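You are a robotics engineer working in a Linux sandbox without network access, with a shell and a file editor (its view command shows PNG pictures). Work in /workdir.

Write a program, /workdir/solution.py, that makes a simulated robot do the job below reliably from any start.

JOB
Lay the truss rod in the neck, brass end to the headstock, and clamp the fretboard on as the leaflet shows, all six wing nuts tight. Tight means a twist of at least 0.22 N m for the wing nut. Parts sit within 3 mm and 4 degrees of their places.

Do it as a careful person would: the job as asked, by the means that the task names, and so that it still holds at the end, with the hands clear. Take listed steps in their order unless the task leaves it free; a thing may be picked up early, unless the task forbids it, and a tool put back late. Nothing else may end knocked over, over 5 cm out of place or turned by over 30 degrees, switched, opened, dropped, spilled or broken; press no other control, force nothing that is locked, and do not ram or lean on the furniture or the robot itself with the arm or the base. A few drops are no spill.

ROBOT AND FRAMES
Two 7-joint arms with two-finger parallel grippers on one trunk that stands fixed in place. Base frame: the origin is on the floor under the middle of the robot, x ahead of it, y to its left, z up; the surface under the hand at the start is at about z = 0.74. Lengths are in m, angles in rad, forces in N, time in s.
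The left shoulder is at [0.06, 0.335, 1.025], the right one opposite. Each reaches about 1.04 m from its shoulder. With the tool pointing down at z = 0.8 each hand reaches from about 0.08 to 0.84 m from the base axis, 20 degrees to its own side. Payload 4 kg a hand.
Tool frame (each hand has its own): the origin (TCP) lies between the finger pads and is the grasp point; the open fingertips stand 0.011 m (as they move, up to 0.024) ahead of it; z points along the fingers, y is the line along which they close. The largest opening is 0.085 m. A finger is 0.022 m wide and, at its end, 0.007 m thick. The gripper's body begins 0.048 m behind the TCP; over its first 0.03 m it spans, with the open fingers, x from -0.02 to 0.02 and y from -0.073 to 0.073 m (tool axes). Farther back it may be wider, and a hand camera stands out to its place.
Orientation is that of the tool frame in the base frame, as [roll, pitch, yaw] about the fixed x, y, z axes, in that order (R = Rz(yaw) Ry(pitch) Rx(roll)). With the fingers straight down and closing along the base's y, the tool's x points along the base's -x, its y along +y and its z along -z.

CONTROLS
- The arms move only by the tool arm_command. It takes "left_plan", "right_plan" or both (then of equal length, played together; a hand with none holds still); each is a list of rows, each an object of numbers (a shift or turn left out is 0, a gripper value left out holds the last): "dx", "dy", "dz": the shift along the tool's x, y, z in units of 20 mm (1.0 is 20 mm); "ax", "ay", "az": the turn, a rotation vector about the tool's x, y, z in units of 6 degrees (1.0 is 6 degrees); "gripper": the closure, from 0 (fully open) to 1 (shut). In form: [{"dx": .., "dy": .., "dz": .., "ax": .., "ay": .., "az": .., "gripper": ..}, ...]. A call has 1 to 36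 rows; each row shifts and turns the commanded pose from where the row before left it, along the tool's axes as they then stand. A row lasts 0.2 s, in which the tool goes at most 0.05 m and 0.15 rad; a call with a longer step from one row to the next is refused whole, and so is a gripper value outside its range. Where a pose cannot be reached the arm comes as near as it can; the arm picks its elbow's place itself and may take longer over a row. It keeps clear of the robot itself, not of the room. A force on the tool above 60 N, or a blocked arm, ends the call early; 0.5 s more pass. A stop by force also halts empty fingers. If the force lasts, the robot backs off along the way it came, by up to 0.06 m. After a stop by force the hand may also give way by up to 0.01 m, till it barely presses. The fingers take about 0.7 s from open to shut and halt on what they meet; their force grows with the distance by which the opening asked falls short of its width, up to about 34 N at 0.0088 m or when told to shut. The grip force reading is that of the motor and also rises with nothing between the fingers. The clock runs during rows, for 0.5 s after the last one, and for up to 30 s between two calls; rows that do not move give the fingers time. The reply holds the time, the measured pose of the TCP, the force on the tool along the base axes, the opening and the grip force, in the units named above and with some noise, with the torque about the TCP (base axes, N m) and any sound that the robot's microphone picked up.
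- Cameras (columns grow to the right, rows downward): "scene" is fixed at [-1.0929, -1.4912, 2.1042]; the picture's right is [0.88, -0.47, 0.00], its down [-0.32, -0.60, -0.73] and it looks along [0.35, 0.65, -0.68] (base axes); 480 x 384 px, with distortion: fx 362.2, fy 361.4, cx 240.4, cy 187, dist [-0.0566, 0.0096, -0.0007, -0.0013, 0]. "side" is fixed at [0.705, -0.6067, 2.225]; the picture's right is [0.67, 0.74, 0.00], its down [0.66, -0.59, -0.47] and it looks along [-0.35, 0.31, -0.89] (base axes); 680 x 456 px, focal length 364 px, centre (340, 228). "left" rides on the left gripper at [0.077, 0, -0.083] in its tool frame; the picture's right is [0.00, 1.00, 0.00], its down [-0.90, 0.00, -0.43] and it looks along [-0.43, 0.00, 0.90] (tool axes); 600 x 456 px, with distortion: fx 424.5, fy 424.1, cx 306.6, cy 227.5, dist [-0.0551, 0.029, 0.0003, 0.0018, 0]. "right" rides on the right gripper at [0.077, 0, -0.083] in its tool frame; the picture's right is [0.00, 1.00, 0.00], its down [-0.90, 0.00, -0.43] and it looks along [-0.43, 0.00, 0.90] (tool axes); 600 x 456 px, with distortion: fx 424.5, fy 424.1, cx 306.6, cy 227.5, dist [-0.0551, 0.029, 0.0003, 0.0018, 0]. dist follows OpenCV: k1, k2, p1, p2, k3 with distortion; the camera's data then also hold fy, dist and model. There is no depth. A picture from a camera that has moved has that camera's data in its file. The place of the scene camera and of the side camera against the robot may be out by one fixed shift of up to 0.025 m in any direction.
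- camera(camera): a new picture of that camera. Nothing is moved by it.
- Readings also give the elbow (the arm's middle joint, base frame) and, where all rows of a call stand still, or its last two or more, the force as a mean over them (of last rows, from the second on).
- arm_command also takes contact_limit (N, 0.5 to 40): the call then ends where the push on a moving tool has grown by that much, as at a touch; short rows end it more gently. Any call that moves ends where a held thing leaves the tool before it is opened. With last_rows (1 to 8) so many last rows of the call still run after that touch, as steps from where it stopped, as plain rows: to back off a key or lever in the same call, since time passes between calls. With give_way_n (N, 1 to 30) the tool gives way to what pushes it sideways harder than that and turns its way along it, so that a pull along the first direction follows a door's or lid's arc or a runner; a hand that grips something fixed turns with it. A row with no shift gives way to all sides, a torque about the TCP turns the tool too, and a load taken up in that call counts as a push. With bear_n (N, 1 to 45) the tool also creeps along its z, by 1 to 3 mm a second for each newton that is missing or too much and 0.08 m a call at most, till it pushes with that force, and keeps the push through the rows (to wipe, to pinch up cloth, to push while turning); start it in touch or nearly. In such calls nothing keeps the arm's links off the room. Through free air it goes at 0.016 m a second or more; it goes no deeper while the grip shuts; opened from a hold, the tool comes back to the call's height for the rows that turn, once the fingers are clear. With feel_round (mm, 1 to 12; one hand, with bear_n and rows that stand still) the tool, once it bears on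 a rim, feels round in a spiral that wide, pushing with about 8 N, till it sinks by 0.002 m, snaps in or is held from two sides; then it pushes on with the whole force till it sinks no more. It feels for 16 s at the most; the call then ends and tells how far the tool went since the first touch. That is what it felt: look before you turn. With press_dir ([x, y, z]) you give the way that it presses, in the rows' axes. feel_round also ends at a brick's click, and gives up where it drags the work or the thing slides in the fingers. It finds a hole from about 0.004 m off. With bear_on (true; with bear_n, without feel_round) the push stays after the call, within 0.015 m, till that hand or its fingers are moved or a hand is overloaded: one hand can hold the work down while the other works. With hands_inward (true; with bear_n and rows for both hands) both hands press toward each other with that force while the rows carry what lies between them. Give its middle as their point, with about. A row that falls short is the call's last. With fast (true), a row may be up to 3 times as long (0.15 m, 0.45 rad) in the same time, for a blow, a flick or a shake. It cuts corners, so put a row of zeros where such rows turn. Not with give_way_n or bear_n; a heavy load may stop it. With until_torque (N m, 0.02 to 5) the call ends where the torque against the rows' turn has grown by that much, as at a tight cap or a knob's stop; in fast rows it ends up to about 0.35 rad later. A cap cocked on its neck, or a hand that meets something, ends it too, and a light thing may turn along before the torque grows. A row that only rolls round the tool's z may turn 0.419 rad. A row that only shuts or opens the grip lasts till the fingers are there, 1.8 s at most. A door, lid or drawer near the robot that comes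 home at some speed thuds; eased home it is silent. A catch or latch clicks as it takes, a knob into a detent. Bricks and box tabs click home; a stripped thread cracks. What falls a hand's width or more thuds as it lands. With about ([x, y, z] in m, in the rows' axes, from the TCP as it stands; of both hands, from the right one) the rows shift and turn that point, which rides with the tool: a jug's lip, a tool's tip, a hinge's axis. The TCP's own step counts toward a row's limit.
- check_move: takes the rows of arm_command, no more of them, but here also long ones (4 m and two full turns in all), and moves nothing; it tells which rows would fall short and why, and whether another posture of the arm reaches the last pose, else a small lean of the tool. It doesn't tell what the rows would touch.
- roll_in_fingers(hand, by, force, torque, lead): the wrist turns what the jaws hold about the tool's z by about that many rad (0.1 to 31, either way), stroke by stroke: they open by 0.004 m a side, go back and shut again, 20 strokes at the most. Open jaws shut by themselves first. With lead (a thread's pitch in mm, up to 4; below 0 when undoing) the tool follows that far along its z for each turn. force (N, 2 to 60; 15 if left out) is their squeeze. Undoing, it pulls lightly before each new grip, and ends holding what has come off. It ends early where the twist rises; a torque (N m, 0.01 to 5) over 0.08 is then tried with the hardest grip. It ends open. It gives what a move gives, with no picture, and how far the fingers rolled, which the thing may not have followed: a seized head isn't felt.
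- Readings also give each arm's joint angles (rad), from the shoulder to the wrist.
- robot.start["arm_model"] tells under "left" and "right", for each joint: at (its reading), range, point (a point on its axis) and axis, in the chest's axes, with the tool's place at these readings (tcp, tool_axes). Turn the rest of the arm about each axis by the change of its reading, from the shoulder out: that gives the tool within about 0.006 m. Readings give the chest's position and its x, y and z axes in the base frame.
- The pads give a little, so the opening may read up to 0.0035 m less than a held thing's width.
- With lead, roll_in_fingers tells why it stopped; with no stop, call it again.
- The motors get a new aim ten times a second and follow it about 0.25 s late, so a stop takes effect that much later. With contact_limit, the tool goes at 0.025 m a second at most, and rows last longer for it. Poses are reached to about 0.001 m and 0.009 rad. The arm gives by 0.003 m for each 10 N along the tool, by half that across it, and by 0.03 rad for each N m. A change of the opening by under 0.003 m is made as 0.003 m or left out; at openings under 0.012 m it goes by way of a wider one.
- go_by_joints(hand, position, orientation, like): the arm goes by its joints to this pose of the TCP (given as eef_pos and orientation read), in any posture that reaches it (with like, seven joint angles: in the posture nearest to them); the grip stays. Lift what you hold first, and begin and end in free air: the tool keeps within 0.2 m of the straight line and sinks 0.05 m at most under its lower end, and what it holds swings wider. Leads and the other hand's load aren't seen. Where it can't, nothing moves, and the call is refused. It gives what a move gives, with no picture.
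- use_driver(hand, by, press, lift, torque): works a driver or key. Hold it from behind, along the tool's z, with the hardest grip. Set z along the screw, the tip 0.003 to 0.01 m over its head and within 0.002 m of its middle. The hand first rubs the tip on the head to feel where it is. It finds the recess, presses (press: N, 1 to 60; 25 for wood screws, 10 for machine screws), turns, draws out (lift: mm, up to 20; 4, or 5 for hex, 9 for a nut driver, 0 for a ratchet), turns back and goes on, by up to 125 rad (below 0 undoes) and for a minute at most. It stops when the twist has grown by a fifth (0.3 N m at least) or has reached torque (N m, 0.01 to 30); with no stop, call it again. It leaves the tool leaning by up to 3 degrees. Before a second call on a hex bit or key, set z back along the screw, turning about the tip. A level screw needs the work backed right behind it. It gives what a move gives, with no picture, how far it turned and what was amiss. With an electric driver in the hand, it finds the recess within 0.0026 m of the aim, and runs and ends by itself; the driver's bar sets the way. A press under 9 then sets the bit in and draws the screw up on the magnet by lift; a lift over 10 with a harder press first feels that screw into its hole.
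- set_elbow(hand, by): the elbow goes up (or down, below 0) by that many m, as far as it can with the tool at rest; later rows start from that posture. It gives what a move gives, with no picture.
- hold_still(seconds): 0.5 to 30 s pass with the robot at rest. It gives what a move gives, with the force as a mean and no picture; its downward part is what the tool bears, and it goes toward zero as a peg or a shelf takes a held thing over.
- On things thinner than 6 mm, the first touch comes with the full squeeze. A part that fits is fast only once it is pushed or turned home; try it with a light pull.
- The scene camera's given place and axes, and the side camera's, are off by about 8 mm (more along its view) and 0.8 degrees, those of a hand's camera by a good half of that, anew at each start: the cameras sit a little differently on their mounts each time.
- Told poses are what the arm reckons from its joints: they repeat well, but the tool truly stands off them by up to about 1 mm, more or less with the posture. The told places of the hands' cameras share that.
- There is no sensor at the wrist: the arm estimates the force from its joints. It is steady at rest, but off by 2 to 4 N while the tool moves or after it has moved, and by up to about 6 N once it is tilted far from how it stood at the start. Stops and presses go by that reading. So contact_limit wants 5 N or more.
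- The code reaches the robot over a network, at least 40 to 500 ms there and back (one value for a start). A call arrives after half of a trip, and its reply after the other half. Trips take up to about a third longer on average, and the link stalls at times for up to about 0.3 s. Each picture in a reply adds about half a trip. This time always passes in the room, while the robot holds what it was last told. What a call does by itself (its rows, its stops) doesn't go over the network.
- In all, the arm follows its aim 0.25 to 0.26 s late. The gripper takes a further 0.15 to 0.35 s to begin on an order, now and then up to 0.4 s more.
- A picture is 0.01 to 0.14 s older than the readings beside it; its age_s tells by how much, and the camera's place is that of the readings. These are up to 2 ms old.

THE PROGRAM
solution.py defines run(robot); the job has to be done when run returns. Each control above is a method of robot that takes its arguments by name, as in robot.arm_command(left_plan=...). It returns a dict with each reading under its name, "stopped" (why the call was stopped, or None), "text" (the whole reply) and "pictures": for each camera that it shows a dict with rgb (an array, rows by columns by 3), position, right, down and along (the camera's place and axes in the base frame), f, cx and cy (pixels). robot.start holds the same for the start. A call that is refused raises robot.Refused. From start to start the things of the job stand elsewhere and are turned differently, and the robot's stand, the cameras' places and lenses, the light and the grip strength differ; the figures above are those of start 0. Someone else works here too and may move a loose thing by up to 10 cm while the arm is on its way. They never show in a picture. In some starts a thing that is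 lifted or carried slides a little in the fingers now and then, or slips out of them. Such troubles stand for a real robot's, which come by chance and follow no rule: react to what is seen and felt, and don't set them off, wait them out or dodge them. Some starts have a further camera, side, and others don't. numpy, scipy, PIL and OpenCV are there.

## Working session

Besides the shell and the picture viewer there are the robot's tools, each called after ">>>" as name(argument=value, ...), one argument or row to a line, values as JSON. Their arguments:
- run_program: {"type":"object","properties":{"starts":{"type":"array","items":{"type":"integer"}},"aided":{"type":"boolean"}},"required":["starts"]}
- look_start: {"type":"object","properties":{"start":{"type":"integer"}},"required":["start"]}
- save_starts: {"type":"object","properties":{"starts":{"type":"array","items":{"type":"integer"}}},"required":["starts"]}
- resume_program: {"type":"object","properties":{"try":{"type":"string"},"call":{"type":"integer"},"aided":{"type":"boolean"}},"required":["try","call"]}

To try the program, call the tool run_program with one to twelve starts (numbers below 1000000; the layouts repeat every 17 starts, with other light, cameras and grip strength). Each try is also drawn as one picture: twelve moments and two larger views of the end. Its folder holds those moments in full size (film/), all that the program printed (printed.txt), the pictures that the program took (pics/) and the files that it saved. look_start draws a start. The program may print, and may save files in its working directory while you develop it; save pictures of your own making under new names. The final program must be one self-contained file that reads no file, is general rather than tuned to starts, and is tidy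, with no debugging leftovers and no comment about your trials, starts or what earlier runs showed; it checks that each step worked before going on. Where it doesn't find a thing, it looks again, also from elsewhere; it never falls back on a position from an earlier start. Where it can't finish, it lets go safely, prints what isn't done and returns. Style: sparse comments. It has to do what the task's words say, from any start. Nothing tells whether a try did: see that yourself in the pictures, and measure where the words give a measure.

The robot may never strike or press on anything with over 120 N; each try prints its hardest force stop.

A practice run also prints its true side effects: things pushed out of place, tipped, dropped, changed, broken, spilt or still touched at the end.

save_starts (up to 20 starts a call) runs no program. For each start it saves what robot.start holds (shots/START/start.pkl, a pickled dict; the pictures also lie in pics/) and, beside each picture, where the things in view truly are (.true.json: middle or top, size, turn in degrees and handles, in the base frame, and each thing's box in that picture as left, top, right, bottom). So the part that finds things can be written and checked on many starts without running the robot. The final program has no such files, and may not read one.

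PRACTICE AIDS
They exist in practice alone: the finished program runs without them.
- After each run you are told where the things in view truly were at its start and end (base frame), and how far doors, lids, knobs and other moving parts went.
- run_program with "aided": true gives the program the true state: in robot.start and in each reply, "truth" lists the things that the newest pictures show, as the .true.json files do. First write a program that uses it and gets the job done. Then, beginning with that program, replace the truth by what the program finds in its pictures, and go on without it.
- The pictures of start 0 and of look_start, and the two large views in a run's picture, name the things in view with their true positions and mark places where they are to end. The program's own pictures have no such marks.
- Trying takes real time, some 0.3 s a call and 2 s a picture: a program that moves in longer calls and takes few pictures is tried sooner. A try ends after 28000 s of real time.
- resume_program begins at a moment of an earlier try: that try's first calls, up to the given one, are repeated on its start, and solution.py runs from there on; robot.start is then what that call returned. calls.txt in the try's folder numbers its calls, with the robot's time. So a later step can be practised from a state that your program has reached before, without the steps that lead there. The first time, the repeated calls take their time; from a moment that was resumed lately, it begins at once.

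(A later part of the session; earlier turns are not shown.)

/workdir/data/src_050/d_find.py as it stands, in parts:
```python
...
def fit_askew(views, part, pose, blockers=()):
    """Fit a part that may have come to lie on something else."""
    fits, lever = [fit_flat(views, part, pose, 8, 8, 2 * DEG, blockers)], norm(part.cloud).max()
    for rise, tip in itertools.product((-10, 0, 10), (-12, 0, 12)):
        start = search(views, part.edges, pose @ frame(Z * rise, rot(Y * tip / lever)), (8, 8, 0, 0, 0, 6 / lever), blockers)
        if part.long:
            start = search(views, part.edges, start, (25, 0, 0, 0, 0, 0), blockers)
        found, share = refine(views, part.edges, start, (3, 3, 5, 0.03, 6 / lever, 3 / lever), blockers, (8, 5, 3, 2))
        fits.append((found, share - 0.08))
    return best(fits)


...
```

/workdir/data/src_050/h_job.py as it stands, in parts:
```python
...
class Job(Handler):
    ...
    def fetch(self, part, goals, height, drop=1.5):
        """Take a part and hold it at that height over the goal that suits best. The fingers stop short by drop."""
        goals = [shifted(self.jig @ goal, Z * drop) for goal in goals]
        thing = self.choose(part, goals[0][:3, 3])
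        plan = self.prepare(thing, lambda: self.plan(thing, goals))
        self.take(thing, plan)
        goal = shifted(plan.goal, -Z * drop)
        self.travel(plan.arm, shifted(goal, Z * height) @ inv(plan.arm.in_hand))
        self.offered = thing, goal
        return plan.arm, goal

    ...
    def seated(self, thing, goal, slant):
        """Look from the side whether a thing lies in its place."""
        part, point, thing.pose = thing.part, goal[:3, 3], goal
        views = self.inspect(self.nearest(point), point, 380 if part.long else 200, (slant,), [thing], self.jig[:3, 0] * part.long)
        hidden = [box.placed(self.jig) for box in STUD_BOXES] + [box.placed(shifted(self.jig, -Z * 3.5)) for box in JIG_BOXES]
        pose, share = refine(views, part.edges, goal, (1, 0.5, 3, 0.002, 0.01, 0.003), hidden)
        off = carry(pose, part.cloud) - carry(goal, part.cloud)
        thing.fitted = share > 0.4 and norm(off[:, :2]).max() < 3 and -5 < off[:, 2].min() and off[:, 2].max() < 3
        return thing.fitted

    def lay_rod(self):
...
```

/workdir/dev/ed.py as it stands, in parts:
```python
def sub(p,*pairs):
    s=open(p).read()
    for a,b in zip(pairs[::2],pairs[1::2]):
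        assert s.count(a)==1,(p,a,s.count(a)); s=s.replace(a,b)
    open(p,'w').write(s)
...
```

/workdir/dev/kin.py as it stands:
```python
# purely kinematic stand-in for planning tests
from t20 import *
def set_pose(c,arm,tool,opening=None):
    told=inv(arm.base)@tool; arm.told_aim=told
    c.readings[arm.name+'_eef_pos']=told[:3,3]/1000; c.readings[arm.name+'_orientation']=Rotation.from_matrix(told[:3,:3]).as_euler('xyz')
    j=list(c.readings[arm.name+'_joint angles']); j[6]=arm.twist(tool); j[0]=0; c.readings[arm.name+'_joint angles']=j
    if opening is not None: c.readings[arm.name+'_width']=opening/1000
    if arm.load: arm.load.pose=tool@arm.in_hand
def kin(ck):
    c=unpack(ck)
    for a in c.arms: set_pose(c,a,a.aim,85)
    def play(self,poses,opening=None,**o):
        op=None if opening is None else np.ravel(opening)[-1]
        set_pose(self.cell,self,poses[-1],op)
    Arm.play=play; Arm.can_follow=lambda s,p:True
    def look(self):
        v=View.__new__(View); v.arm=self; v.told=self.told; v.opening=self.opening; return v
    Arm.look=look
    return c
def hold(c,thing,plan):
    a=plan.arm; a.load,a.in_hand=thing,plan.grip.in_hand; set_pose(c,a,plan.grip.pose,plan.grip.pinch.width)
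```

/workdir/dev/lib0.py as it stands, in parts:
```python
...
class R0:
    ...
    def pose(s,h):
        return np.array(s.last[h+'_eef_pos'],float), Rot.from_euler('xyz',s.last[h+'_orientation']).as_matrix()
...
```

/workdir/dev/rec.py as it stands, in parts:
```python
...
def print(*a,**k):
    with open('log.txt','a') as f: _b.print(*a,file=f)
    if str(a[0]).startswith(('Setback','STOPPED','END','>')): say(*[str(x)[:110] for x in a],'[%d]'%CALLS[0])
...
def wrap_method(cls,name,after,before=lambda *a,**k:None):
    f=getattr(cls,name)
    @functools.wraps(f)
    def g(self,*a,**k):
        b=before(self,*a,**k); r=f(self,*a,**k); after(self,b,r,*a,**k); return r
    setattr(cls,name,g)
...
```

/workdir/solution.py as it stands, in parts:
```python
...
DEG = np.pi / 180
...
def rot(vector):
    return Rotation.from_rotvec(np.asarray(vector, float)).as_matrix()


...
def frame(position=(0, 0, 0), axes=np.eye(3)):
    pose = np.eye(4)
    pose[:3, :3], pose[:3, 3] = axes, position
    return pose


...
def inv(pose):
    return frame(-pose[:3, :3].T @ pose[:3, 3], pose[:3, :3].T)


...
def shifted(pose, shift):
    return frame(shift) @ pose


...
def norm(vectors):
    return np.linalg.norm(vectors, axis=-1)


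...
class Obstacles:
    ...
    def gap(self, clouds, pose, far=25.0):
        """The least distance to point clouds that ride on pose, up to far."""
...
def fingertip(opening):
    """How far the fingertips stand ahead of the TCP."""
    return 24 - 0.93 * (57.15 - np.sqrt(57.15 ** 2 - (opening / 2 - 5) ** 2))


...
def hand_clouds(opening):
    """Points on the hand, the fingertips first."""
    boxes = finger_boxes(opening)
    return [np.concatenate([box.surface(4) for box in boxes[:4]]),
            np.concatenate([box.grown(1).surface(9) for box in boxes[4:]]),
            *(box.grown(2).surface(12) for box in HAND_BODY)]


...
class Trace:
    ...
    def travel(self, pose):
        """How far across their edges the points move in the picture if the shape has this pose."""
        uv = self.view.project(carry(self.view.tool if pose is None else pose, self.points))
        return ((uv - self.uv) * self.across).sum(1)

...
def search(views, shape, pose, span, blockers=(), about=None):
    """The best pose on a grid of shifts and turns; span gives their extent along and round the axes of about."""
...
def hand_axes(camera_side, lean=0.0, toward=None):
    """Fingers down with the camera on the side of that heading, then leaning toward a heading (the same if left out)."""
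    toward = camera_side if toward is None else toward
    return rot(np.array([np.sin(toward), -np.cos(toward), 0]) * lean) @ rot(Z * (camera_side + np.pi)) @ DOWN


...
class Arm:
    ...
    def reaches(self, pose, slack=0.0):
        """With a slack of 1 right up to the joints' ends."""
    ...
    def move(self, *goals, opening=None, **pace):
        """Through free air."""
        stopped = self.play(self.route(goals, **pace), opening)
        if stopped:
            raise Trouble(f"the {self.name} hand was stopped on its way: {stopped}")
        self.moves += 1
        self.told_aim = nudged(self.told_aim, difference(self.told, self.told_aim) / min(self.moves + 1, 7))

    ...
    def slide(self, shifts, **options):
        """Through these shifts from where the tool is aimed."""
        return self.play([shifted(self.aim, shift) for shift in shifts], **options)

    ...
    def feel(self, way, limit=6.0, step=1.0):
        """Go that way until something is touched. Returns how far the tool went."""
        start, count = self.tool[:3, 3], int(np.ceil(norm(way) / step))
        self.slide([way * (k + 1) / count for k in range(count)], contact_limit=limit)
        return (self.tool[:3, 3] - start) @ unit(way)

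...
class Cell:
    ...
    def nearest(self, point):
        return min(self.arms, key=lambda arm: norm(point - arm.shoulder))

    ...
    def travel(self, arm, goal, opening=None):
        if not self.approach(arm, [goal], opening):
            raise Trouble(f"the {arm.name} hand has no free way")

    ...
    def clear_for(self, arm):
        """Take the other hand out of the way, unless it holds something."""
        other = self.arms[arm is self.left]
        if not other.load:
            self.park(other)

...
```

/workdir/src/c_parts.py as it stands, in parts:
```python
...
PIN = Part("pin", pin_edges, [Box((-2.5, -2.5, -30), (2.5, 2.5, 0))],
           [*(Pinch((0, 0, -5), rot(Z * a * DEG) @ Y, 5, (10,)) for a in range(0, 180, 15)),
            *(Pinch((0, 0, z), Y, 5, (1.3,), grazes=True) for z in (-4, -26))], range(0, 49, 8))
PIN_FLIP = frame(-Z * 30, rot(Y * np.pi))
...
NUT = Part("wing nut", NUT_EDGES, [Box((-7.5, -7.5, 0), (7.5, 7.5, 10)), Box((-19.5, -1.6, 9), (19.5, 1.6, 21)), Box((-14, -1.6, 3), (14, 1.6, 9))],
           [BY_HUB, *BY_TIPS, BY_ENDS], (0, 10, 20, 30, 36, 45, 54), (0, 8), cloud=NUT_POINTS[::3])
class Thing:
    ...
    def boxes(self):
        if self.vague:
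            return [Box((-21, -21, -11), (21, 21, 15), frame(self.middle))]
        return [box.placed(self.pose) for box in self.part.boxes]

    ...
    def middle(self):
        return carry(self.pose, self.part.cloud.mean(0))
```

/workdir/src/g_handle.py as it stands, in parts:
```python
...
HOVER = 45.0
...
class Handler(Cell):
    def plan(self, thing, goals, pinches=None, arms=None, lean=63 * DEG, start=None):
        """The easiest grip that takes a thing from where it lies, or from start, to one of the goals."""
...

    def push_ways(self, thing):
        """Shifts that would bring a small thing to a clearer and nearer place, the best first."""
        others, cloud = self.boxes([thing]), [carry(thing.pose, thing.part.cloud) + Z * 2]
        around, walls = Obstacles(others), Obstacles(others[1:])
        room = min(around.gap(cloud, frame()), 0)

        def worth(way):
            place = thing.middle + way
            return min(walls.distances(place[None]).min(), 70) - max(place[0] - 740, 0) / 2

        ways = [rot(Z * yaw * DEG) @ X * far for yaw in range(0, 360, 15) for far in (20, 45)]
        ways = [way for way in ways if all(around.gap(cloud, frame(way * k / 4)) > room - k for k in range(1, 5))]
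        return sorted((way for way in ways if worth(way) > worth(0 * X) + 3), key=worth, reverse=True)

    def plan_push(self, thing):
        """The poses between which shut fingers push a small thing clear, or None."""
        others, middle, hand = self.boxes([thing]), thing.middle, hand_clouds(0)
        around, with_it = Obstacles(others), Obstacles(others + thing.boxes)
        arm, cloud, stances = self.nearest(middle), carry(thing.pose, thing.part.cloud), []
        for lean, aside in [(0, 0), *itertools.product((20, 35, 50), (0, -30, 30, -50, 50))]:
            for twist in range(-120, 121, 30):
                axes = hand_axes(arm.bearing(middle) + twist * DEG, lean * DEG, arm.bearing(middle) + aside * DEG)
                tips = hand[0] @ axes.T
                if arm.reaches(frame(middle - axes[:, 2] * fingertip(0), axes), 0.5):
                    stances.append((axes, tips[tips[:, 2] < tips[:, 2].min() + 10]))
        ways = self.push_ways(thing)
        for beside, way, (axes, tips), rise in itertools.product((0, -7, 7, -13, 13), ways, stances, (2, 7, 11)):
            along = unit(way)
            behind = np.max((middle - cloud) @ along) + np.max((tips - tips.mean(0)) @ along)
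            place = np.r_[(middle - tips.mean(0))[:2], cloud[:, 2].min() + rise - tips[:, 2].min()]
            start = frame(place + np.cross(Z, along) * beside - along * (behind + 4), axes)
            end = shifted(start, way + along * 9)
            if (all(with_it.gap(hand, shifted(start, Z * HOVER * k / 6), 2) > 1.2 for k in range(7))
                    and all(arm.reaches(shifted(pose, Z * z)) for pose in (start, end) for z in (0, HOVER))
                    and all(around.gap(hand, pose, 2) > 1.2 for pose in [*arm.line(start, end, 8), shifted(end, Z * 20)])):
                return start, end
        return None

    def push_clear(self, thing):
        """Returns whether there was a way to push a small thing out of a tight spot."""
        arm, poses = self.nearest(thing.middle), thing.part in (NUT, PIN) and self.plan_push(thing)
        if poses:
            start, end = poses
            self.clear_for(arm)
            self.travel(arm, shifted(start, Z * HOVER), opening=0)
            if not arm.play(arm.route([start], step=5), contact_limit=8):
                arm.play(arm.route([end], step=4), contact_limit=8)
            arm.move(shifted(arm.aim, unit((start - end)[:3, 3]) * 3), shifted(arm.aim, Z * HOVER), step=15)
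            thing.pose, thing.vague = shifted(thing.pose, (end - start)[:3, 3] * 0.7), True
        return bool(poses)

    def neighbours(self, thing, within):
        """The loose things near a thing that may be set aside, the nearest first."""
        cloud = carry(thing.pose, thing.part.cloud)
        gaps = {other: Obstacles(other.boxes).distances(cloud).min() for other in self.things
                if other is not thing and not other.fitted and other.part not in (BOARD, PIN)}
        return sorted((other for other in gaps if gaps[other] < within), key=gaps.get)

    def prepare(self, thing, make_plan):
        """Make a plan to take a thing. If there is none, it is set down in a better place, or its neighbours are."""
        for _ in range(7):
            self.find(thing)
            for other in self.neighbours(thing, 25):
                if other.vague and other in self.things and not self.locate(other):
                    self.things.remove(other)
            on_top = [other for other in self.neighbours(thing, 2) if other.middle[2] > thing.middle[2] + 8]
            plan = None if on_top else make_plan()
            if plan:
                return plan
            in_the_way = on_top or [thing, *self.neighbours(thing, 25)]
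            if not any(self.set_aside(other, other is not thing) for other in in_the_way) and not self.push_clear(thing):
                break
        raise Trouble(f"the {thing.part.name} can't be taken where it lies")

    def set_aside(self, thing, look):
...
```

```bash
cd /workdir && cat dev/rec.py dev/go.py dev/x5.py dev/ed.py; ls runs/053_start3 runs/053_start6 | head -60
```

```text
import pickle,base64,time as _time
np.set_printoptions(precision=2,suppress=True,linewidth=200)
import builtins as _b
say=_b.print
def print(*a,**k):
    with open('log.txt','a') as f: _b.print(*a,file=f)
    if str(a[0]).startswith(('Setback','STOPPED','END','>')): say(*[str(x)[:110] for x in a],'[%d]'%CALLS[0])
def dump(name,views,**kw):
    pickle.dump(dict(views=[dict({k:x for k,x in v.__dict__.items() if k not in('arm','rgb')},png=cv2.imencode('.png',v.rgb)[1],arm=v.arm.name) for v in views],
      arms={v.arm.name:dict(base=v.arm.base,mount=v.arm.mount,bench_colour=v.arm.bench_colour) for v in views},**kw),open(name+'.pkl','wb'))
CHECK_COUNTS=1; CALLS=[0]; CELL=[None]; PICS=[]
_call,_look,_init=Cell.call,Arm.look,Cell.__init__
def _count(self,control,**a):
    CALLS[0]+=1; r=_call(self,control,**a)
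    if r and not (('until_torque' in a or a.get('contact_limit',99)<10) and ('as much as was asked' in str(r) or 'amount asked' in str(r))): print('   [%d] stopped: %s'%(CALLS[0],str(r)[:130]))
    text=self.readings['text']
    if control=='check_move':
        CALLS[0]+=CHECK_COUNTS-1
        if 'short' in text: print('   [%d] vetoed: %s'%(CALLS[0],text[:5]+text[text.find('('):][:100]))
    elif 'sound' in text or 'thud' in text or 'crack' in text: print('>  SOUND',[l[:100] for l in text.split('\n') if 'sound' in l or 'thud' in l or 'crack' in l])
    return r
def _seen(self):
    CALLS[0]+=1; v=_look(self); v.call=CALLS[0]
    dump('v%04d'%CALLS[0],[v],jig=self.cell.jig,things=[(t.part.name,t.pose,t.fitted) for t in self.cell.things],loads={a.name:(a.load.part.name,a.in_hand,a.tool,a.opening) for a in self.cell.arms if a.load})
    return v
Cell.call,Arm.look=_count,_seen
PARTS={p.name:p for p in globals().values() if isinstance(p,Part)} if False else None
def _parts(): return {p.name:p for p in list(globals().values()) if isinstance(p,Part)}
def _enc(x):
    if isinstance(x,Box): return ('#box',x.half,x.pose)
    if isinstance(x,Thing): return ('#thing',dict(x.__dict__,part=x.part.name))
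    if isinstance(x,list): return [_enc(y) for y in x]
    return x
def _dec(x):
    if isinstance(x,list): return [_dec(y) for y in x]
    if isinstance(x,tuple) and len(x) and isinstance(x[0],str):
        if x[0]=='#box': return Box(-x[1],x[1],x[2])
        if x[0]=='#thing':
            t=Thing(_parts()[x[1]['part']],None); t.__dict__.update(dict(x[1],part=t.part)); return t
    return x
def checkpoint(c,name):
    c.call('hold_still',seconds=0.5)
    d=dict(cell={k:_enc(v) for k,v in c.__dict__.items() if k not in('robot','readings','left','right','arms','report','surveys','offered','tried')},calls=CALLS[0],
      arms={a.name:dict({k:v for k,v in a.__dict__.items() if k not in('cell','load')},load=c.things.index(a.load) if a.load else None) for a in c.arms})
    pickle.dump(d,open('ck_%s.pkl'%name,'wb'))
def restore(cls,robot):
    d=pickle.loads(base64.b64decode(STATE)); c=cls.__new__(cls); c.robot=robot; c.readings=dict(robot.start); c.report=''
    c.__dict__.update({k:_dec(v) for k,v in d['cell'].items()}); CALLS[0]=d['calls']
    for n,a in d['arms'].items():
        arm=Arm.__new__(Arm); arm.moves=3; arm.asked=None; arm.__dict__.update(a); arm.cell=c; arm.load=None if a['load'] is None else c.things[a['load']]; setattr(c,n,arm)
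    if len(c.leaflet)==2:
        base=c.leaflet[1].pose@inv(frame((0,-147.5,50))); c.leaflet=[b.placed(base) for b in LEAFLET_BOXES]; c.fixtures[2:4]=c.leaflet
    c.tried=[]; c.offered=None; c.surveys=itertools.cycle(SURVEYS[::-1])
    c.arms=(c.left,c.right); return c
def truth(c,word):
    return [(np.round(np.array(t['centre'])*1000).tolist(),t['yaw'],t['tilt'],t['foot_top_z']) for t in c.readings.get('truth',[]) if word in t['name']]
def desc(p): return '%s yaw %.1f tilt %.1f'%(p[:3,3],heading(p)/DEG,tilt_of(p)/DEG)
_take=Handler.take
def _take2(self,thing,plan):
    g=plan.grip; tg=plan.goal@inv(g.in_hand)
    print('  [%d] take %s %s %s: width %.0f%s open %.0f lean %.0f twist %.1f stretch %.0f cost %.1f -> goal tilt %.0f lean %.0f twist %.1f'%(CALLS[0],thing.part.name,desc(thing.pose),plan.arm.name,g.pinch.width,'' if any(g.pinch is q for q in thing.part.pinches) else ' ROUGH',g.opening,lean_of(g.pose)/DEG,plan.arm.twist(g.pose),plan.arm.stretch(g.pose),plan.cost,tilt_of(plan.goal)/DEG,lean_of(tg)/DEG,plan.arm.twist(tg)),flush=True)
    _take(self,thing,plan); print('     got width %.1f'%plan.arm.opening)
Handler.take=_take2
Arm.force=property(lambda s:s.reading('ft_force'))
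VERBOSE=globals().get('VERBOSE',0)
_play=Arm.play
def _play2(self,poses,opening=None,**o):
    r=_play(self,poses,opening,**o)
    if r=='the arm fell short' or VERBOSE>0:
        print('   [%d] %s rows %d %s -> %s lean %.0f miss %s joints %s F %s'%(CALLS[0],self.name,len(poses),o,self.tool[:3,3],lean_of(self.tool)/DEG,difference(self.tool,poses[-1])*[1,1,1,57,57,57],self.reading('joint angles'),self.force))
    return r
Arm.play=_play2
_attempt=Job.attempt
def _attempt2(self,step,*a,**k):
    name=getattr(step,'func',step).__name__; self.step_no=getattr(self,'step_no',-1)
    if name not in('tighten','set_up') or self.step_no==14: checkpoint(self,'%02d'%self.step_no)
    print('## step',self.step_no,name,'call',CALLS[0],'t=%.0f'%self.readings['t'],flush=True)
    def step2():
        try: step()
        except ValueError:
            import traceback; print(traceback.format_exc()); raise
    r=_attempt(self,step2,*a,**k); self.step_no+=1; return r
Job.attempt=_attempt2
def wrap_method(cls,name,after,before=lambda *a,**k:None):
    f=getattr(cls,name)
    @functools.wraps(f)
    def g(self,*a,**k):
        b=before(self,*a,**k); r=f(self,*a,**k); after(self,b,r,*a,**k); return r
    setattr(cls,name,g)
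LASTFIT=[None]
def _keep(name):
    f=globals()[name]
    def g(*a,**k):
        LASTFIT[0]=f(*a,**k); return LASTFIT[0]
    globals()[name]=g
for _n in('refine','fit_nut','fit_askew','fit_lying_pin'): _keep(_n)
_D=[1,1,1,57,57,57]
wrap_method(Arm,'feel_round',lambda s,b,r,*a,**k:print('   [%d] felt round: moved %s'%(CALLS[0],s.tool[:3,3]-b)),lambda s,*a,**k:s.tool[:3,3])
wrap_method(Cell,'unwind',lambda s,b,r,arm:print('   [%d] unwound %s %s -> %s at %s'%(CALLS[0],arm.name,b,arm.reading('joint angles'),arm.tool[:3,3].round())),lambda s,arm:arm.reading('joint angles'))
wrap_method(Cell,'take_stock',lambda s,b,r,v:print('   [%d] stock'%CALLS[0],' '.join('%s(%.0f,%.0f,%.0f)'%(t.part.name.split()[-1][:4],*t.middle) for t in s.things if not t.fitted)))
wrap_method(Handler,'locate',lambda s,b,r,t:(not r or LASTFIT[0][1]<.7 or norm(t.middle-b)>8) and print('   [%d] locate %s %s share %.2f at %s moved %.1f'%(CALLS[0],t.part.name,r,LASTFIT[0][1],t.middle.round(),norm(t.middle-b))),lambda s,t:t.middle)
wrap_method(Handler,'fit_load',lambda s,b,r,arm,v:print('   [%d] in hand, %d views: share %.2f slid %.1f %s'%(CALLS[0],len(v),r[1],arm.load.part.apart(r[0],arm.load.pose),(difference(inv(arm.tool)@r[0],arm.in_hand)*_D).round(1))))
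wrap_method(Handler,'lower',lambda s,b,r,arm,goal,e:print('   [%d] lowered %s: off %s F %s'%(CALLS[0],r,(arm.load.pose-goal)[:3,3].round(1),arm.force)))
wrap_method(Job,'seated',lambda s,b,r,t,goal,sl:print('   [%d] seated %s %s share %.2f off %.1f %s'%(CALLS[0],t.part.name,r,LASTFIT[0][1],t.part.apart(LASTFIT[0][0],goal),(difference(LASTFIT[0][0],goal)*_D).round(1))))
wrap_method(Job,'stroke',lambda s,b,r,nut,pace:(r or pace<.3) and print('   [%d] stroke: tight %s turned %.2f T %.2f opening %.1f height %.1f'%(CALLS[0],r,(b-nut.pose[2,3])/PITCH*6.28,s.nearest(nut.middle).reading('ft_torque')[2],s.nearest(nut.middle).opening,nut.pose[2,3]-s.jig[2,3]-BAR_TOP)),lambda s,nut,pace:nut.pose[2,3])
wrap_method(Handler,'push_clear',lambda s,b,r,t:print('> push %s %s from %s to %s'%(t.part.name,r,b.round(),t.middle.round())),lambda s,t:t.middle)
wrap_method(Job,'review',lambda s,b,r,n:print('> review nut: kept %s %s share %.2f'%(n in s.things,desc(n.pose),LASTFIT[0][1])))

wrap_method(Arm,'feel',lambda s,b,r,way,*a,**k:k.get('step')==0.5 and print('     grazed after %.1f F %s'%(r,s.force)))
LAST=globals().get('LAST',99)
def run(robot):
    import traceback
    try:
        job=restore(Job,robot) if STATE else Job(robot)
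        steps=list(job.steps())[getattr(job,'step_no',-1)+1:LAST+1]
        while steps and job.attempt(steps[0][1]): steps.pop(0)
        job.withdraw()
        print('END t=%.0f calls %d'%(job.readings['t'],CALLS[0]), 'NOT DONE %d'%len(steps) if steps else 'done')
    except Exception as e:
        print(traceback.format_exc()); print('STOPPED crash',repr(e))
# recovery test: let parts fall at a random point of their carry
_play3=Arm.play; RNG=[None]; TODO=[]
def _drop(self,poses,opening=None,**o):
    if RNG[0] is None:
        RNG[0]=np.random.default_rng(SEED+int(self.cell.robot.start['pictures']['left']['rgb'].sum())%100000)
        TODO.extend(RNG[0].permutation(DROPS)[:COUNT]); print('> will drop',list(map(str,TODO)))
    if self.load and self.load.part.name in TODO and len(poses)>7 and not o:
        name=self.load.part.name; TODO.remove(name)
        k=RNG[0].integers(1,len(poses)+1); _play3(self,poses[:k])
        print('> dropping %s at %d/%d %s'%(name,k,len(poses),self.load.middle.round()))
        self.load=None; _play3(self,[self.aim]*2,min(self.opening+8,OPEN))
        raise Trouble(f'the {name} slipped out of the fingers')
    return _play3(self,poses,opening,**o)
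Arm.play=_drop
def sub(p,*pairs):
    s=open(p).read()
    for a,b in zip(pairs[::2],pairs[1::2]):
        assert s.count(a)==1,(p,a,s.count(a)); s=s.replace(a,b)
    open(p,'w').write(s)
def cut(p,a,b,new):
    s=open(p).read(); i=s.index(a); j=len(s) if b is None else s.index(b,i); open(p,'w').write(s[:i]+new+s[j:])
runs/053_start3:
calls.txt
ck_00.pkl
film
film.png
log.txt
pics
printed.txt
solution.py
v0005.pkl
v0008.pkl
v0013.pkl
v0016.pkl
v0019.pkl
v0022.pkl
v0025.pkl
v0028.pkl
v0031.pkl
v0034.pkl
v0039.pkl
v0042.pkl
v0045.pkl
v0048.pkl
v0051.pkl
v0054.pkl
v0058.pkl
v0061.pkl
v0072.pkl
v0075.pkl
v0078.pkl
v0081.pkl
v0086.pkl
v0089.pkl
v0092.pkl
v0095.pkl
v0100.pkl
v0103.pkl
v0106.pkl
v0109.pkl
v0120.pkl
v0123.pkl
v0128.pkl
v0131.pkl
v0136.pkl
v0139.pkl
v0142.pkl
v0145.pkl
v0148.pkl
v0151.pkl
v0156.pkl
v0159.pkl
v0162.pkl
v0165.pkl
v0170.pkl
v0173.pkl
v0176.pkl
v0190.pkl
v0193.pkl
v0198.pkl
v0201.pkl
```

```bash
cd /workdir && for s in 3 6 7 10; do echo == $s; grep -v "^ *\(fit\|plan\|look\)" runs/053_start$s/printed.txt | cut -c1-200 | head -30; done; sed -n 1,60p dev/t36.py
```

```text
== 3
> will drop ['truss rod', 'clamp bar'] [1]
> dropping truss rod at 11/29 [707. 278. 884.] [66]
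>  SOUND ['heard: thud'] [67]
Setback: the truss rod slipped out of the fingers. [67]
> dropping clamp bar at 16/22 [412.   2. 883.] [114]
>  SOUND ['heard: thud'] [115]
Setback: the clamp bar slipped out of the fingers. [115]
> push truss rod False from [729. 275. 744.] to [729. 275. 744.] [139]
Setback: the truss rod can't be taken where it lies. [139]
Setback: the left hand was stopped on its way: the arm fell short. [181]
Setback: the fretboard slipped out of the fingers. [185]
> push truss rod False from [729. 276. 744.] to [729. 276. 744.] [206]
Setback: the truss rod can't be taken where it lies. [206]
> push truss rod False from [728. 276. 744.] to [728. 276. 744.] [237]
Setback: the truss rod can't be taken where it lies. [237]
> push truss rod False from [729. 275. 744.] to [729. 275. 744.] [256]
Setback: the truss rod can't be taken where it lies. [256]
END t=390 calls 258 NOT DONE 8 [258]
== 6
> will drop ['truss rod', 'caul'] [1]
> dropping truss rod at 8/28 [752. 301. 883.] [66]
>  SOUND ['heard: thud'] [67]
Setback: the truss rod slipped out of the fingers. [67]
> dropping caul at 9/27 [ 658. -109.  888.] [269]
>  SOUND ['heard: thud'] [270]
Setback: the caul slipped out of the fingers. [270]
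> push caul False from [ 665. -108.  751.] to [ 665. -108.  751.] [291]
Setback: the caul can't be taken where it lies. [291]
> push caul False from [ 665. -108.  751.] to [ 665. -108.  751.] [322]
Setback: the caul can't be taken where it lies. [322]
> push caul False from [ 666. -108.  751.] to [ 666. -108.  751.] [341]
Setback: the caul can't be taken where it lies. [341]
> push caul False from [ 665. -108.  750.] to [ 665. -108.  750.] [372]
Setback: the caul can't be taken where it lies. [372]
> push caul False from [ 665. -109.  751.] to [ 665. -109.  751.] [391]
Setback: the caul can't be taken where it lies. [391]
> push caul False from [ 665. -108.  750.] to [ 665. -108.  750.] [422]
Setback: the caul can't be taken where it lies. [422]
> push caul False from [ 666. -109.  751.] to [ 666. -109.  751.] [441]
Setback: the caul can't be taken where it lies. [441]
END t=702 calls 443 NOT DONE 4 [443]
== 7
> will drop ['pin', 'truss rod'] [1]
> dropping truss rod at 25/27 [557.  15. 829.] [66]
Setback: the truss rod slipped out of the fingers. [67]
Setback: the jaws closed to 0 mm on the truss rod. [110]
> push truss rod False from [558.  19. 785.] to [558.  19. 785.] [131]
Setback: the truss rod can't be taken where it lies. [131]
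> push truss rod False from [558.  19. 785.] to [558.  19. 785.] [162]
Setback: the truss rod can't be taken where it lies. [162]
> push truss rod False from [557.  16. 784.] to [557.  16. 784.] [181]
Setback: the truss rod can't be taken where it lies. [181]
> push truss rod False from [558.  16. 784.] to [558.  16. 784.] [212]
Setback: the truss rod can't be taken where it lies. [212]
Setback: the truss rod has moved. [234]
Setback: the truss rod has moved. [270]
END t=560 calls 274 NOT DONE 8 [274]
== 10
> will drop ['pin', 'fretboard'] [1]
> dropping pin at 1/13 [ 544. -190.  803.] [107]
Setback: the pin slipped out of the fingers. [108]
> dropping fretboard at 10/28 [659. 208. 891.] [151]
Setback: the fretboard slipped out of the fingers. [152]
Setback: the fretboard is not where it was. [188]
> push fretboard False from [653. 207. 757.] to [653. 207. 757.] [236]
Setback: the fretboard can't be taken where it lies. [236]
> push fretboard False from [653. 207. 757.] to [653. 207. 757.] [270]
Setback: the fretboard can't be taken where it lies. [270]
> push fretboard False from [653. 207. 757.] to [653. 207. 757.] [292]
Setback: the fretboard can't be taken where it lies. [292]
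> push fretboard False from [652. 207. 757.] to [652. 207. 757.] [326]
Setback: the fretboard can't be taken where it lies. [326]
> push fretboard False from [653. 207. 758.] to [653. 207. 758.] [348]
Setback: the fretboard can't be taken where it lies. [348]
> push fretboard False from [653. 207. 757.] to [653. 207. 757.] [382]
Setback: the fretboard can't be taken where it lies. [382]
END t=728 calls 384 NOT DONE 5 [384]
from kin import *
from collections import Counter
import os
def state(run,call):
    run=glob.glob('runs/'+run+'*')[0]
    cks=[f for f in sorted(glob.glob(run+'/ck_*.pkl')) if pickle.load(open(f,'rb'))['calls']<=call]
    c=kin(cks[-1]); fs=[f for f in sorted(glob.glob(run+'/v*.pkl')) if int(f[-8:-4])<=call]
    vs=[load(f,c)[1][0] for f in fs[-2:]]; d=pickle.load(open(fs[-1],'rb'))
    P={p.name:p for p in sol.__dict__.values() if isinstance(p,Part)}
    c.things=[]
    for n,p,f in d['things']:
        t=Thing(P[n],p,n=='wing nut' and not f and np.allclose(p[:3,:3],np.eye(3))); t.fitted=f; c.things.append(t)
    return c,vs
def names(c,thing):
    n=['bench','wall']+['leaflet']*len(c.leaflet)+['jig']*10+['rest']*3
    for t in c.things:
        if t is not thing: n+=[t.part.name.split()[-1]]*len(t.boxes)
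    return n+['self']*len(thing.boxes)
def why(c,thing,pinches):
    others=c.boxes([thing]); around,with_it=Obstacles(others),Obstacles(others+thing.boxes); R=Counter(); N=names(c,thing)
    for g in grips(thing,pinches or thing.part.pinches,c.level):
        for arm in c.arms:
            w='%.0f '%g.pinch.width
            if not arm.reaches(g.pose): R[w+'reach']+=1; continue
            wide,shut=hand_clouds(round(g.opening)),hand_clouds(round(g.pinch.width))
            if around.gap(shut,g.pose,1)<.9 or with_it.gap(wide,g.pose,1)<.9:
                k={N[i]+str(j) for i,b in enumerate(others+thing.boxes) for j in range(len(wide)) if min(Obstacles([b]).gap(wide[j:j+1],g.pose,1),Obstacles([b]).gap(shut[j:j+1],g.pose,1) if i<len(others) else 1)<.9}
                R[w+'hit '+','.join(sorted(k))]+=1; continue
            ways=[w for w in (-g.pose[:3,2]*HOVER,Z*HOVER) if arm.reaches(shifted(g.pose,w),.6)]
            if not ways: R[w+'hover reach']+=1; continue
            if not [w for w in ways if all(with_it.gap(wide,shifted(g.pose,w*k/8),2)>min(.9*k,1.9) for k in range(1,9))]: R[w+'way hit']+=1; continue
            R[w+'ok']+=1
    return dict(R.most_common(10))
def nut_at(c,vs,xy):
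    t=min(c.loose(NUT),key=lambda t:norm(t.middle[:2]-xy)); t.pose,sh=fit_nut(vs,t.middle,c.floors(t),c.leaflet); t.vague=False
    return t,sh
if __name__=='__main__':
  ims=[]
  for run,call,xy in (('042_start18',1113,(921,-142)),('042_start20',1094,(825,-185)),('042_start20',1070,(517,-390)),('042_start25',987,(807,-65)),('042_start26',955,(572,-482)),('042_start26',919,(488,-369)),('042_start28',998,(885,-150)),('042_start18',401,(754,-60))):
    c,vs=state(run,call); t,sh=nut_at(c,vs,xy)
    print(run,t.middle.round(),'share %.2f yaw %.0f tilt %.0f roll %.0f'%(sh,heading(t.pose)/DEG,tilt_of(t.pose)/DEG,np.arcsin(t.pose[2,0])/DEG),'leaflet',c.leaflet[0].corners()[:,0].min().round(),why(c,t,None))
    ims.append(draw(vs[0],[(NUT_EDGES,t.pose)],1.5,(t.middle,120)))
  sheet(ims,'a.png',4)
```

```bash
cd /workdir && python3 dev/vm.py out.png 2 1.0 053_start3:136 053_start6:290 053_start10:234 053_start7:128 2>&1 | tail -3; cat dev/vm.py
```

```text
    d=pickle.load(open(f,'rb'))
                  ~~~~^^^^^^^^
FileNotFoundError: [Errno 2] No such file or directory: 'runs/053_start6/v0290.pkl'
# usage: vm.py out.png cols scale run:call[+]...
import os; os.chdir('/workdir')
from off import *
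P={p.name:p for p in sol.__dict__.values() if isinstance(p,Part)}
ims=[]
for it in sys.argv[4:]:
    mark=it.endswith('+'); run,n=it.rstrip('+').split(':')
    c,vs,d=load(f'runs/{run}/v{int(n):04d}.pkl')
    im=draw(vs[0],[(P[k].edges,p) for k,p,f in d['things'] if not f] if mark else [],float(sys.argv[3])).copy(); cv2.putText(im,it[4:],(4,16),0,.55,(0,255,255),2); ims.append(im)
sheet(ims,sys.argv[1],int(sys.argv[2]))
```

```bash
cd /workdir && ls runs/053_start6/v02[7-9]* runs/053_start10/v02[0-3]* runs/053_start7/v01[12]* runs/053_start3/v013* | tr '\n' ' '
```

```text
runs/053_start10/v0202.pkl runs/053_start10/v0207.pkl runs/053_start10/v0210.pkl runs/053_start10/v0215.pkl runs/053_start10/v0218.pkl runs/053_start10/v0233.pkl runs/053_start10/v0236.pkl runs/053_start10/v0239.pkl runs/053_start3/v0131.pkl runs/053_start3/v0136.pkl runs/053_start3/v0139.pkl runs/053_start6/v0277.pkl runs/053_start6/v0280.pkl runs/053_start6/v0285.pkl runs/053_start6/v0288.pkl runs/053_start6/v0291.pkl runs/053_start6/v0296.pkl runs/053_start6/v0299.pkl runs/053_start7/v0115.pkl runs/053_start7/v0118.pkl runs/053_start7/v0123.pkl runs/053_start7/v0126.pkl 
```

```bash
cd /workdir && python3 dev/vm.py out.png 2 1.0 053_start3:139+ 053_start6:291+ 053_start10:236+ 053_start7:126+ 2>&1 | tail -3
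```

```text
(no output)
```

View /workdir/view/out.png

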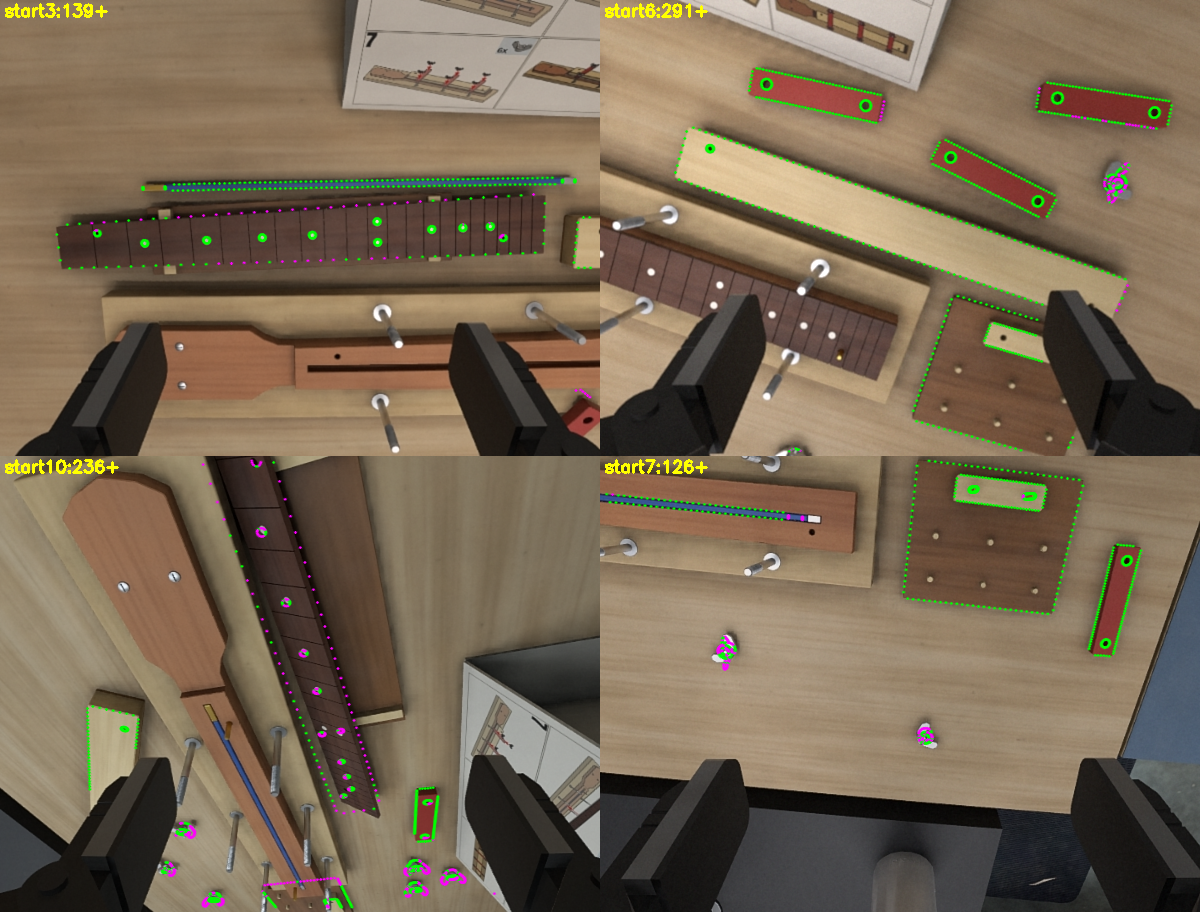

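```bash
cd /workdir && grep -h "locate pin" runs/04[4-9]*/log.txt runs/05*/log.txt | awk '{print $4,$6}' | sort | uniq -c | tr '\n' ';'; echo; grep -h "seated" runs/044*/log.txt runs/050*/log.txt | sed 's/\[[0-9]*\] seated//' | awk '{n=$1; for(i=1;i<=NF;i++) if($i=="share"){s=$(i+1); r=$(i-1)}; k=n" "r; c[k]++; if(!(k in m)||s<m[k])m[k]=s} END{for(k in c) print k,c[k],m[k]}'
```

```text
      1 False 0.07;      1 True 0.45;      1 True 0.66;      2 True 0.69;
caul True 24 0.97
truss True 24 0.73
fretboard True 24 0.94
clamp True 72 0.50
pin True 48 0.50
```

```bash
cd /workdir && cp -r src data/src_053 && python3 - <<'E'
import sys; sys.path.insert(0,'dev')
from ed import *
sub('src/h_job.py',
'''        goal = shifted(plan.goal, -Z * drop)
        self.travel(plan.arm, shifted(goal, Z * height) @ inv(plan.arm.in_hand))
        self.offered = thing, goal
''','''        goal = shifted(plan.goal, -Z * drop)
        self.offered = thing, goal
        self.travel(plan.arm, shifted(goal, Z * height) @ inv(plan.arm.in_hand))
''',
'''        part, point, thing.pose = thing.part, goal[:3, 3], goal
''','''        part, point = thing.part, goal[:3, 3]
        lay, thing.pose = thing.pose, goal
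''',
'''        thing.fitted = share > 0.4 and norm(off[:, :2]).max() < 3 and -5 < off[:, 2].min() and off[:, 2].max() < 3
''','''        thing.fitted = share > 0.4 and norm(off[:, :2]).max() < 3 and -5 < off[:, 2].min() and off[:, 2].max() < 3
        thing.pose = goal if thing.fitted else lay
''')
sub('src/c_parts.py',"grazes=True) for z in (-4, -26))], range(0, 49, 8))","grazes=True) for z in (-4, -26))], range(0, 49, 8), proof=0.55)")
sub('src/g_handle.py',
'''    def push_ways(self, thing):
        """Shifts that would bring a small thing to a clearer and nearer place, the best first."""''',
'''    def push_ways(self, thing, lengths):
        """Shifts that would bring a thing to a clearer and nearer place, the best first."""''',
"for far in (20, 45)]","for far in lengths]",
"ways = self.push_ways(thing)\n","ways = self.push_ways(thing, (20, 45))\n",
"arm, poses = self.nearest(thing.middle), thing.part in (NUT, PIN) and self.plan_push(thing)","arm, poses = self.nearest(thing.middle), self.plan_push(thing)",
'''    def neighbours(self, thing, within):''',
'''    def drag_clear(self, thing):
        """Returns whether there was a way to drag a flat thing out of a tight spot, with shut fingers bearing on it."""
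        arm, around = self.nearest(thing.middle), Obstacles(self.boxes([thing]))
        for way, yaw in itertools.product(self.push_ways(thing, (20,)), range(0, 360, 30)):
            start = frame(thing.pose[:3, 3] + Z * fingertip(0), hand_axes(yaw * DEG))
            poses = [shifted(start, way * k / 4 + Z * z) for k in range(5) for z in (0, HOVER)]
            if all(arm.reaches(pose) and around.gap(hand_clouds(0), pose, 3) > 2 for pose in poses):
                self.clear_for(arm)
                self.travel(arm, shifted(start, Z * HOVER), opening=0)
                arm.move(shifted(start, Z * 8), step=12)
                arm.feel(-Z * 14)
                arm.slide([way * k / 8 for k in range(1, 9)], bear_n=8)
                arm.move(shifted(arm.aim, Z * HOVER), step=15)
                thing.pose = shifted(thing.pose, way * 0.9)
                return True
        return False

    def neighbours(self, thing, within):''',
'''            in_the_way = on_top or [thing, *self.neighbours(thing, 25)]
            if not any(self.set_aside(other, other is not thing) for other in in_the_way) and not self.push_clear(thing):
                break
''','''            in_the_way = on_top or [thing, *(other for other in self.neighbours(thing, 25) if not other.part.long)]
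            shove = self.push_clear if thing.part in (NUT, PIN) else self.drag_clear
            if not any(self.set_aside(other, other is not thing) for other in in_the_way) and not shove(thing):
                break
''')
sub('src/d_find.py',
'''    for rise, tip in itertools.product((-10, 0, 10), (-12, 0, 12)):
        start = search(views, part.edges, pose @ frame(Z * rise, rot(Y * tip / lever)), (8, 8, 0, 0, 0, 6 / lever), blockers)
''','''    for rise, (roll, tip) in itertools.product((-10, 0, 10), ((0, -12), (0, 0), (0, 12), (-0.35, 0), (0.35, 0))):
        start = pose @ frame(Z * rise, rot((roll, tip / lever, 0)))
        start = search(views, part.edges, start, (8, 8, 0, 0, 0, 6 / lever), blockers)
''',"(3, 3, 5, 0.03, 6 / lever, 3 / lever)","(3, 3, 5, 0.03 + abs(roll) / 3, 6 / lever, 3 / lever)",
"fits.append((found, share - 0.08))","fits.append((found, share - 0.08 - abs(roll) / 5))")
sub('dev/rec.py',"wrap_method(Job,'review'","wrap_method(Handler,'drag_clear',lambda s,b,r,t:print('> drag %s %s from %s to %s'%(t.part.name,r,b.round(),t.middle.round())),lambda s,t:t.middle)\nwrap_method(Job,'review'")
E
python3 dev/build.py LAST=8 SEED=1 COUNT=2 "DROPS=['truss rod','pin','pin','fretboard','caul','clamp bar']" rec.py x5.py go.py; python3 -c "import ast;ast.parse(open('solution.py').read())"
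```

```text
(no output)
```

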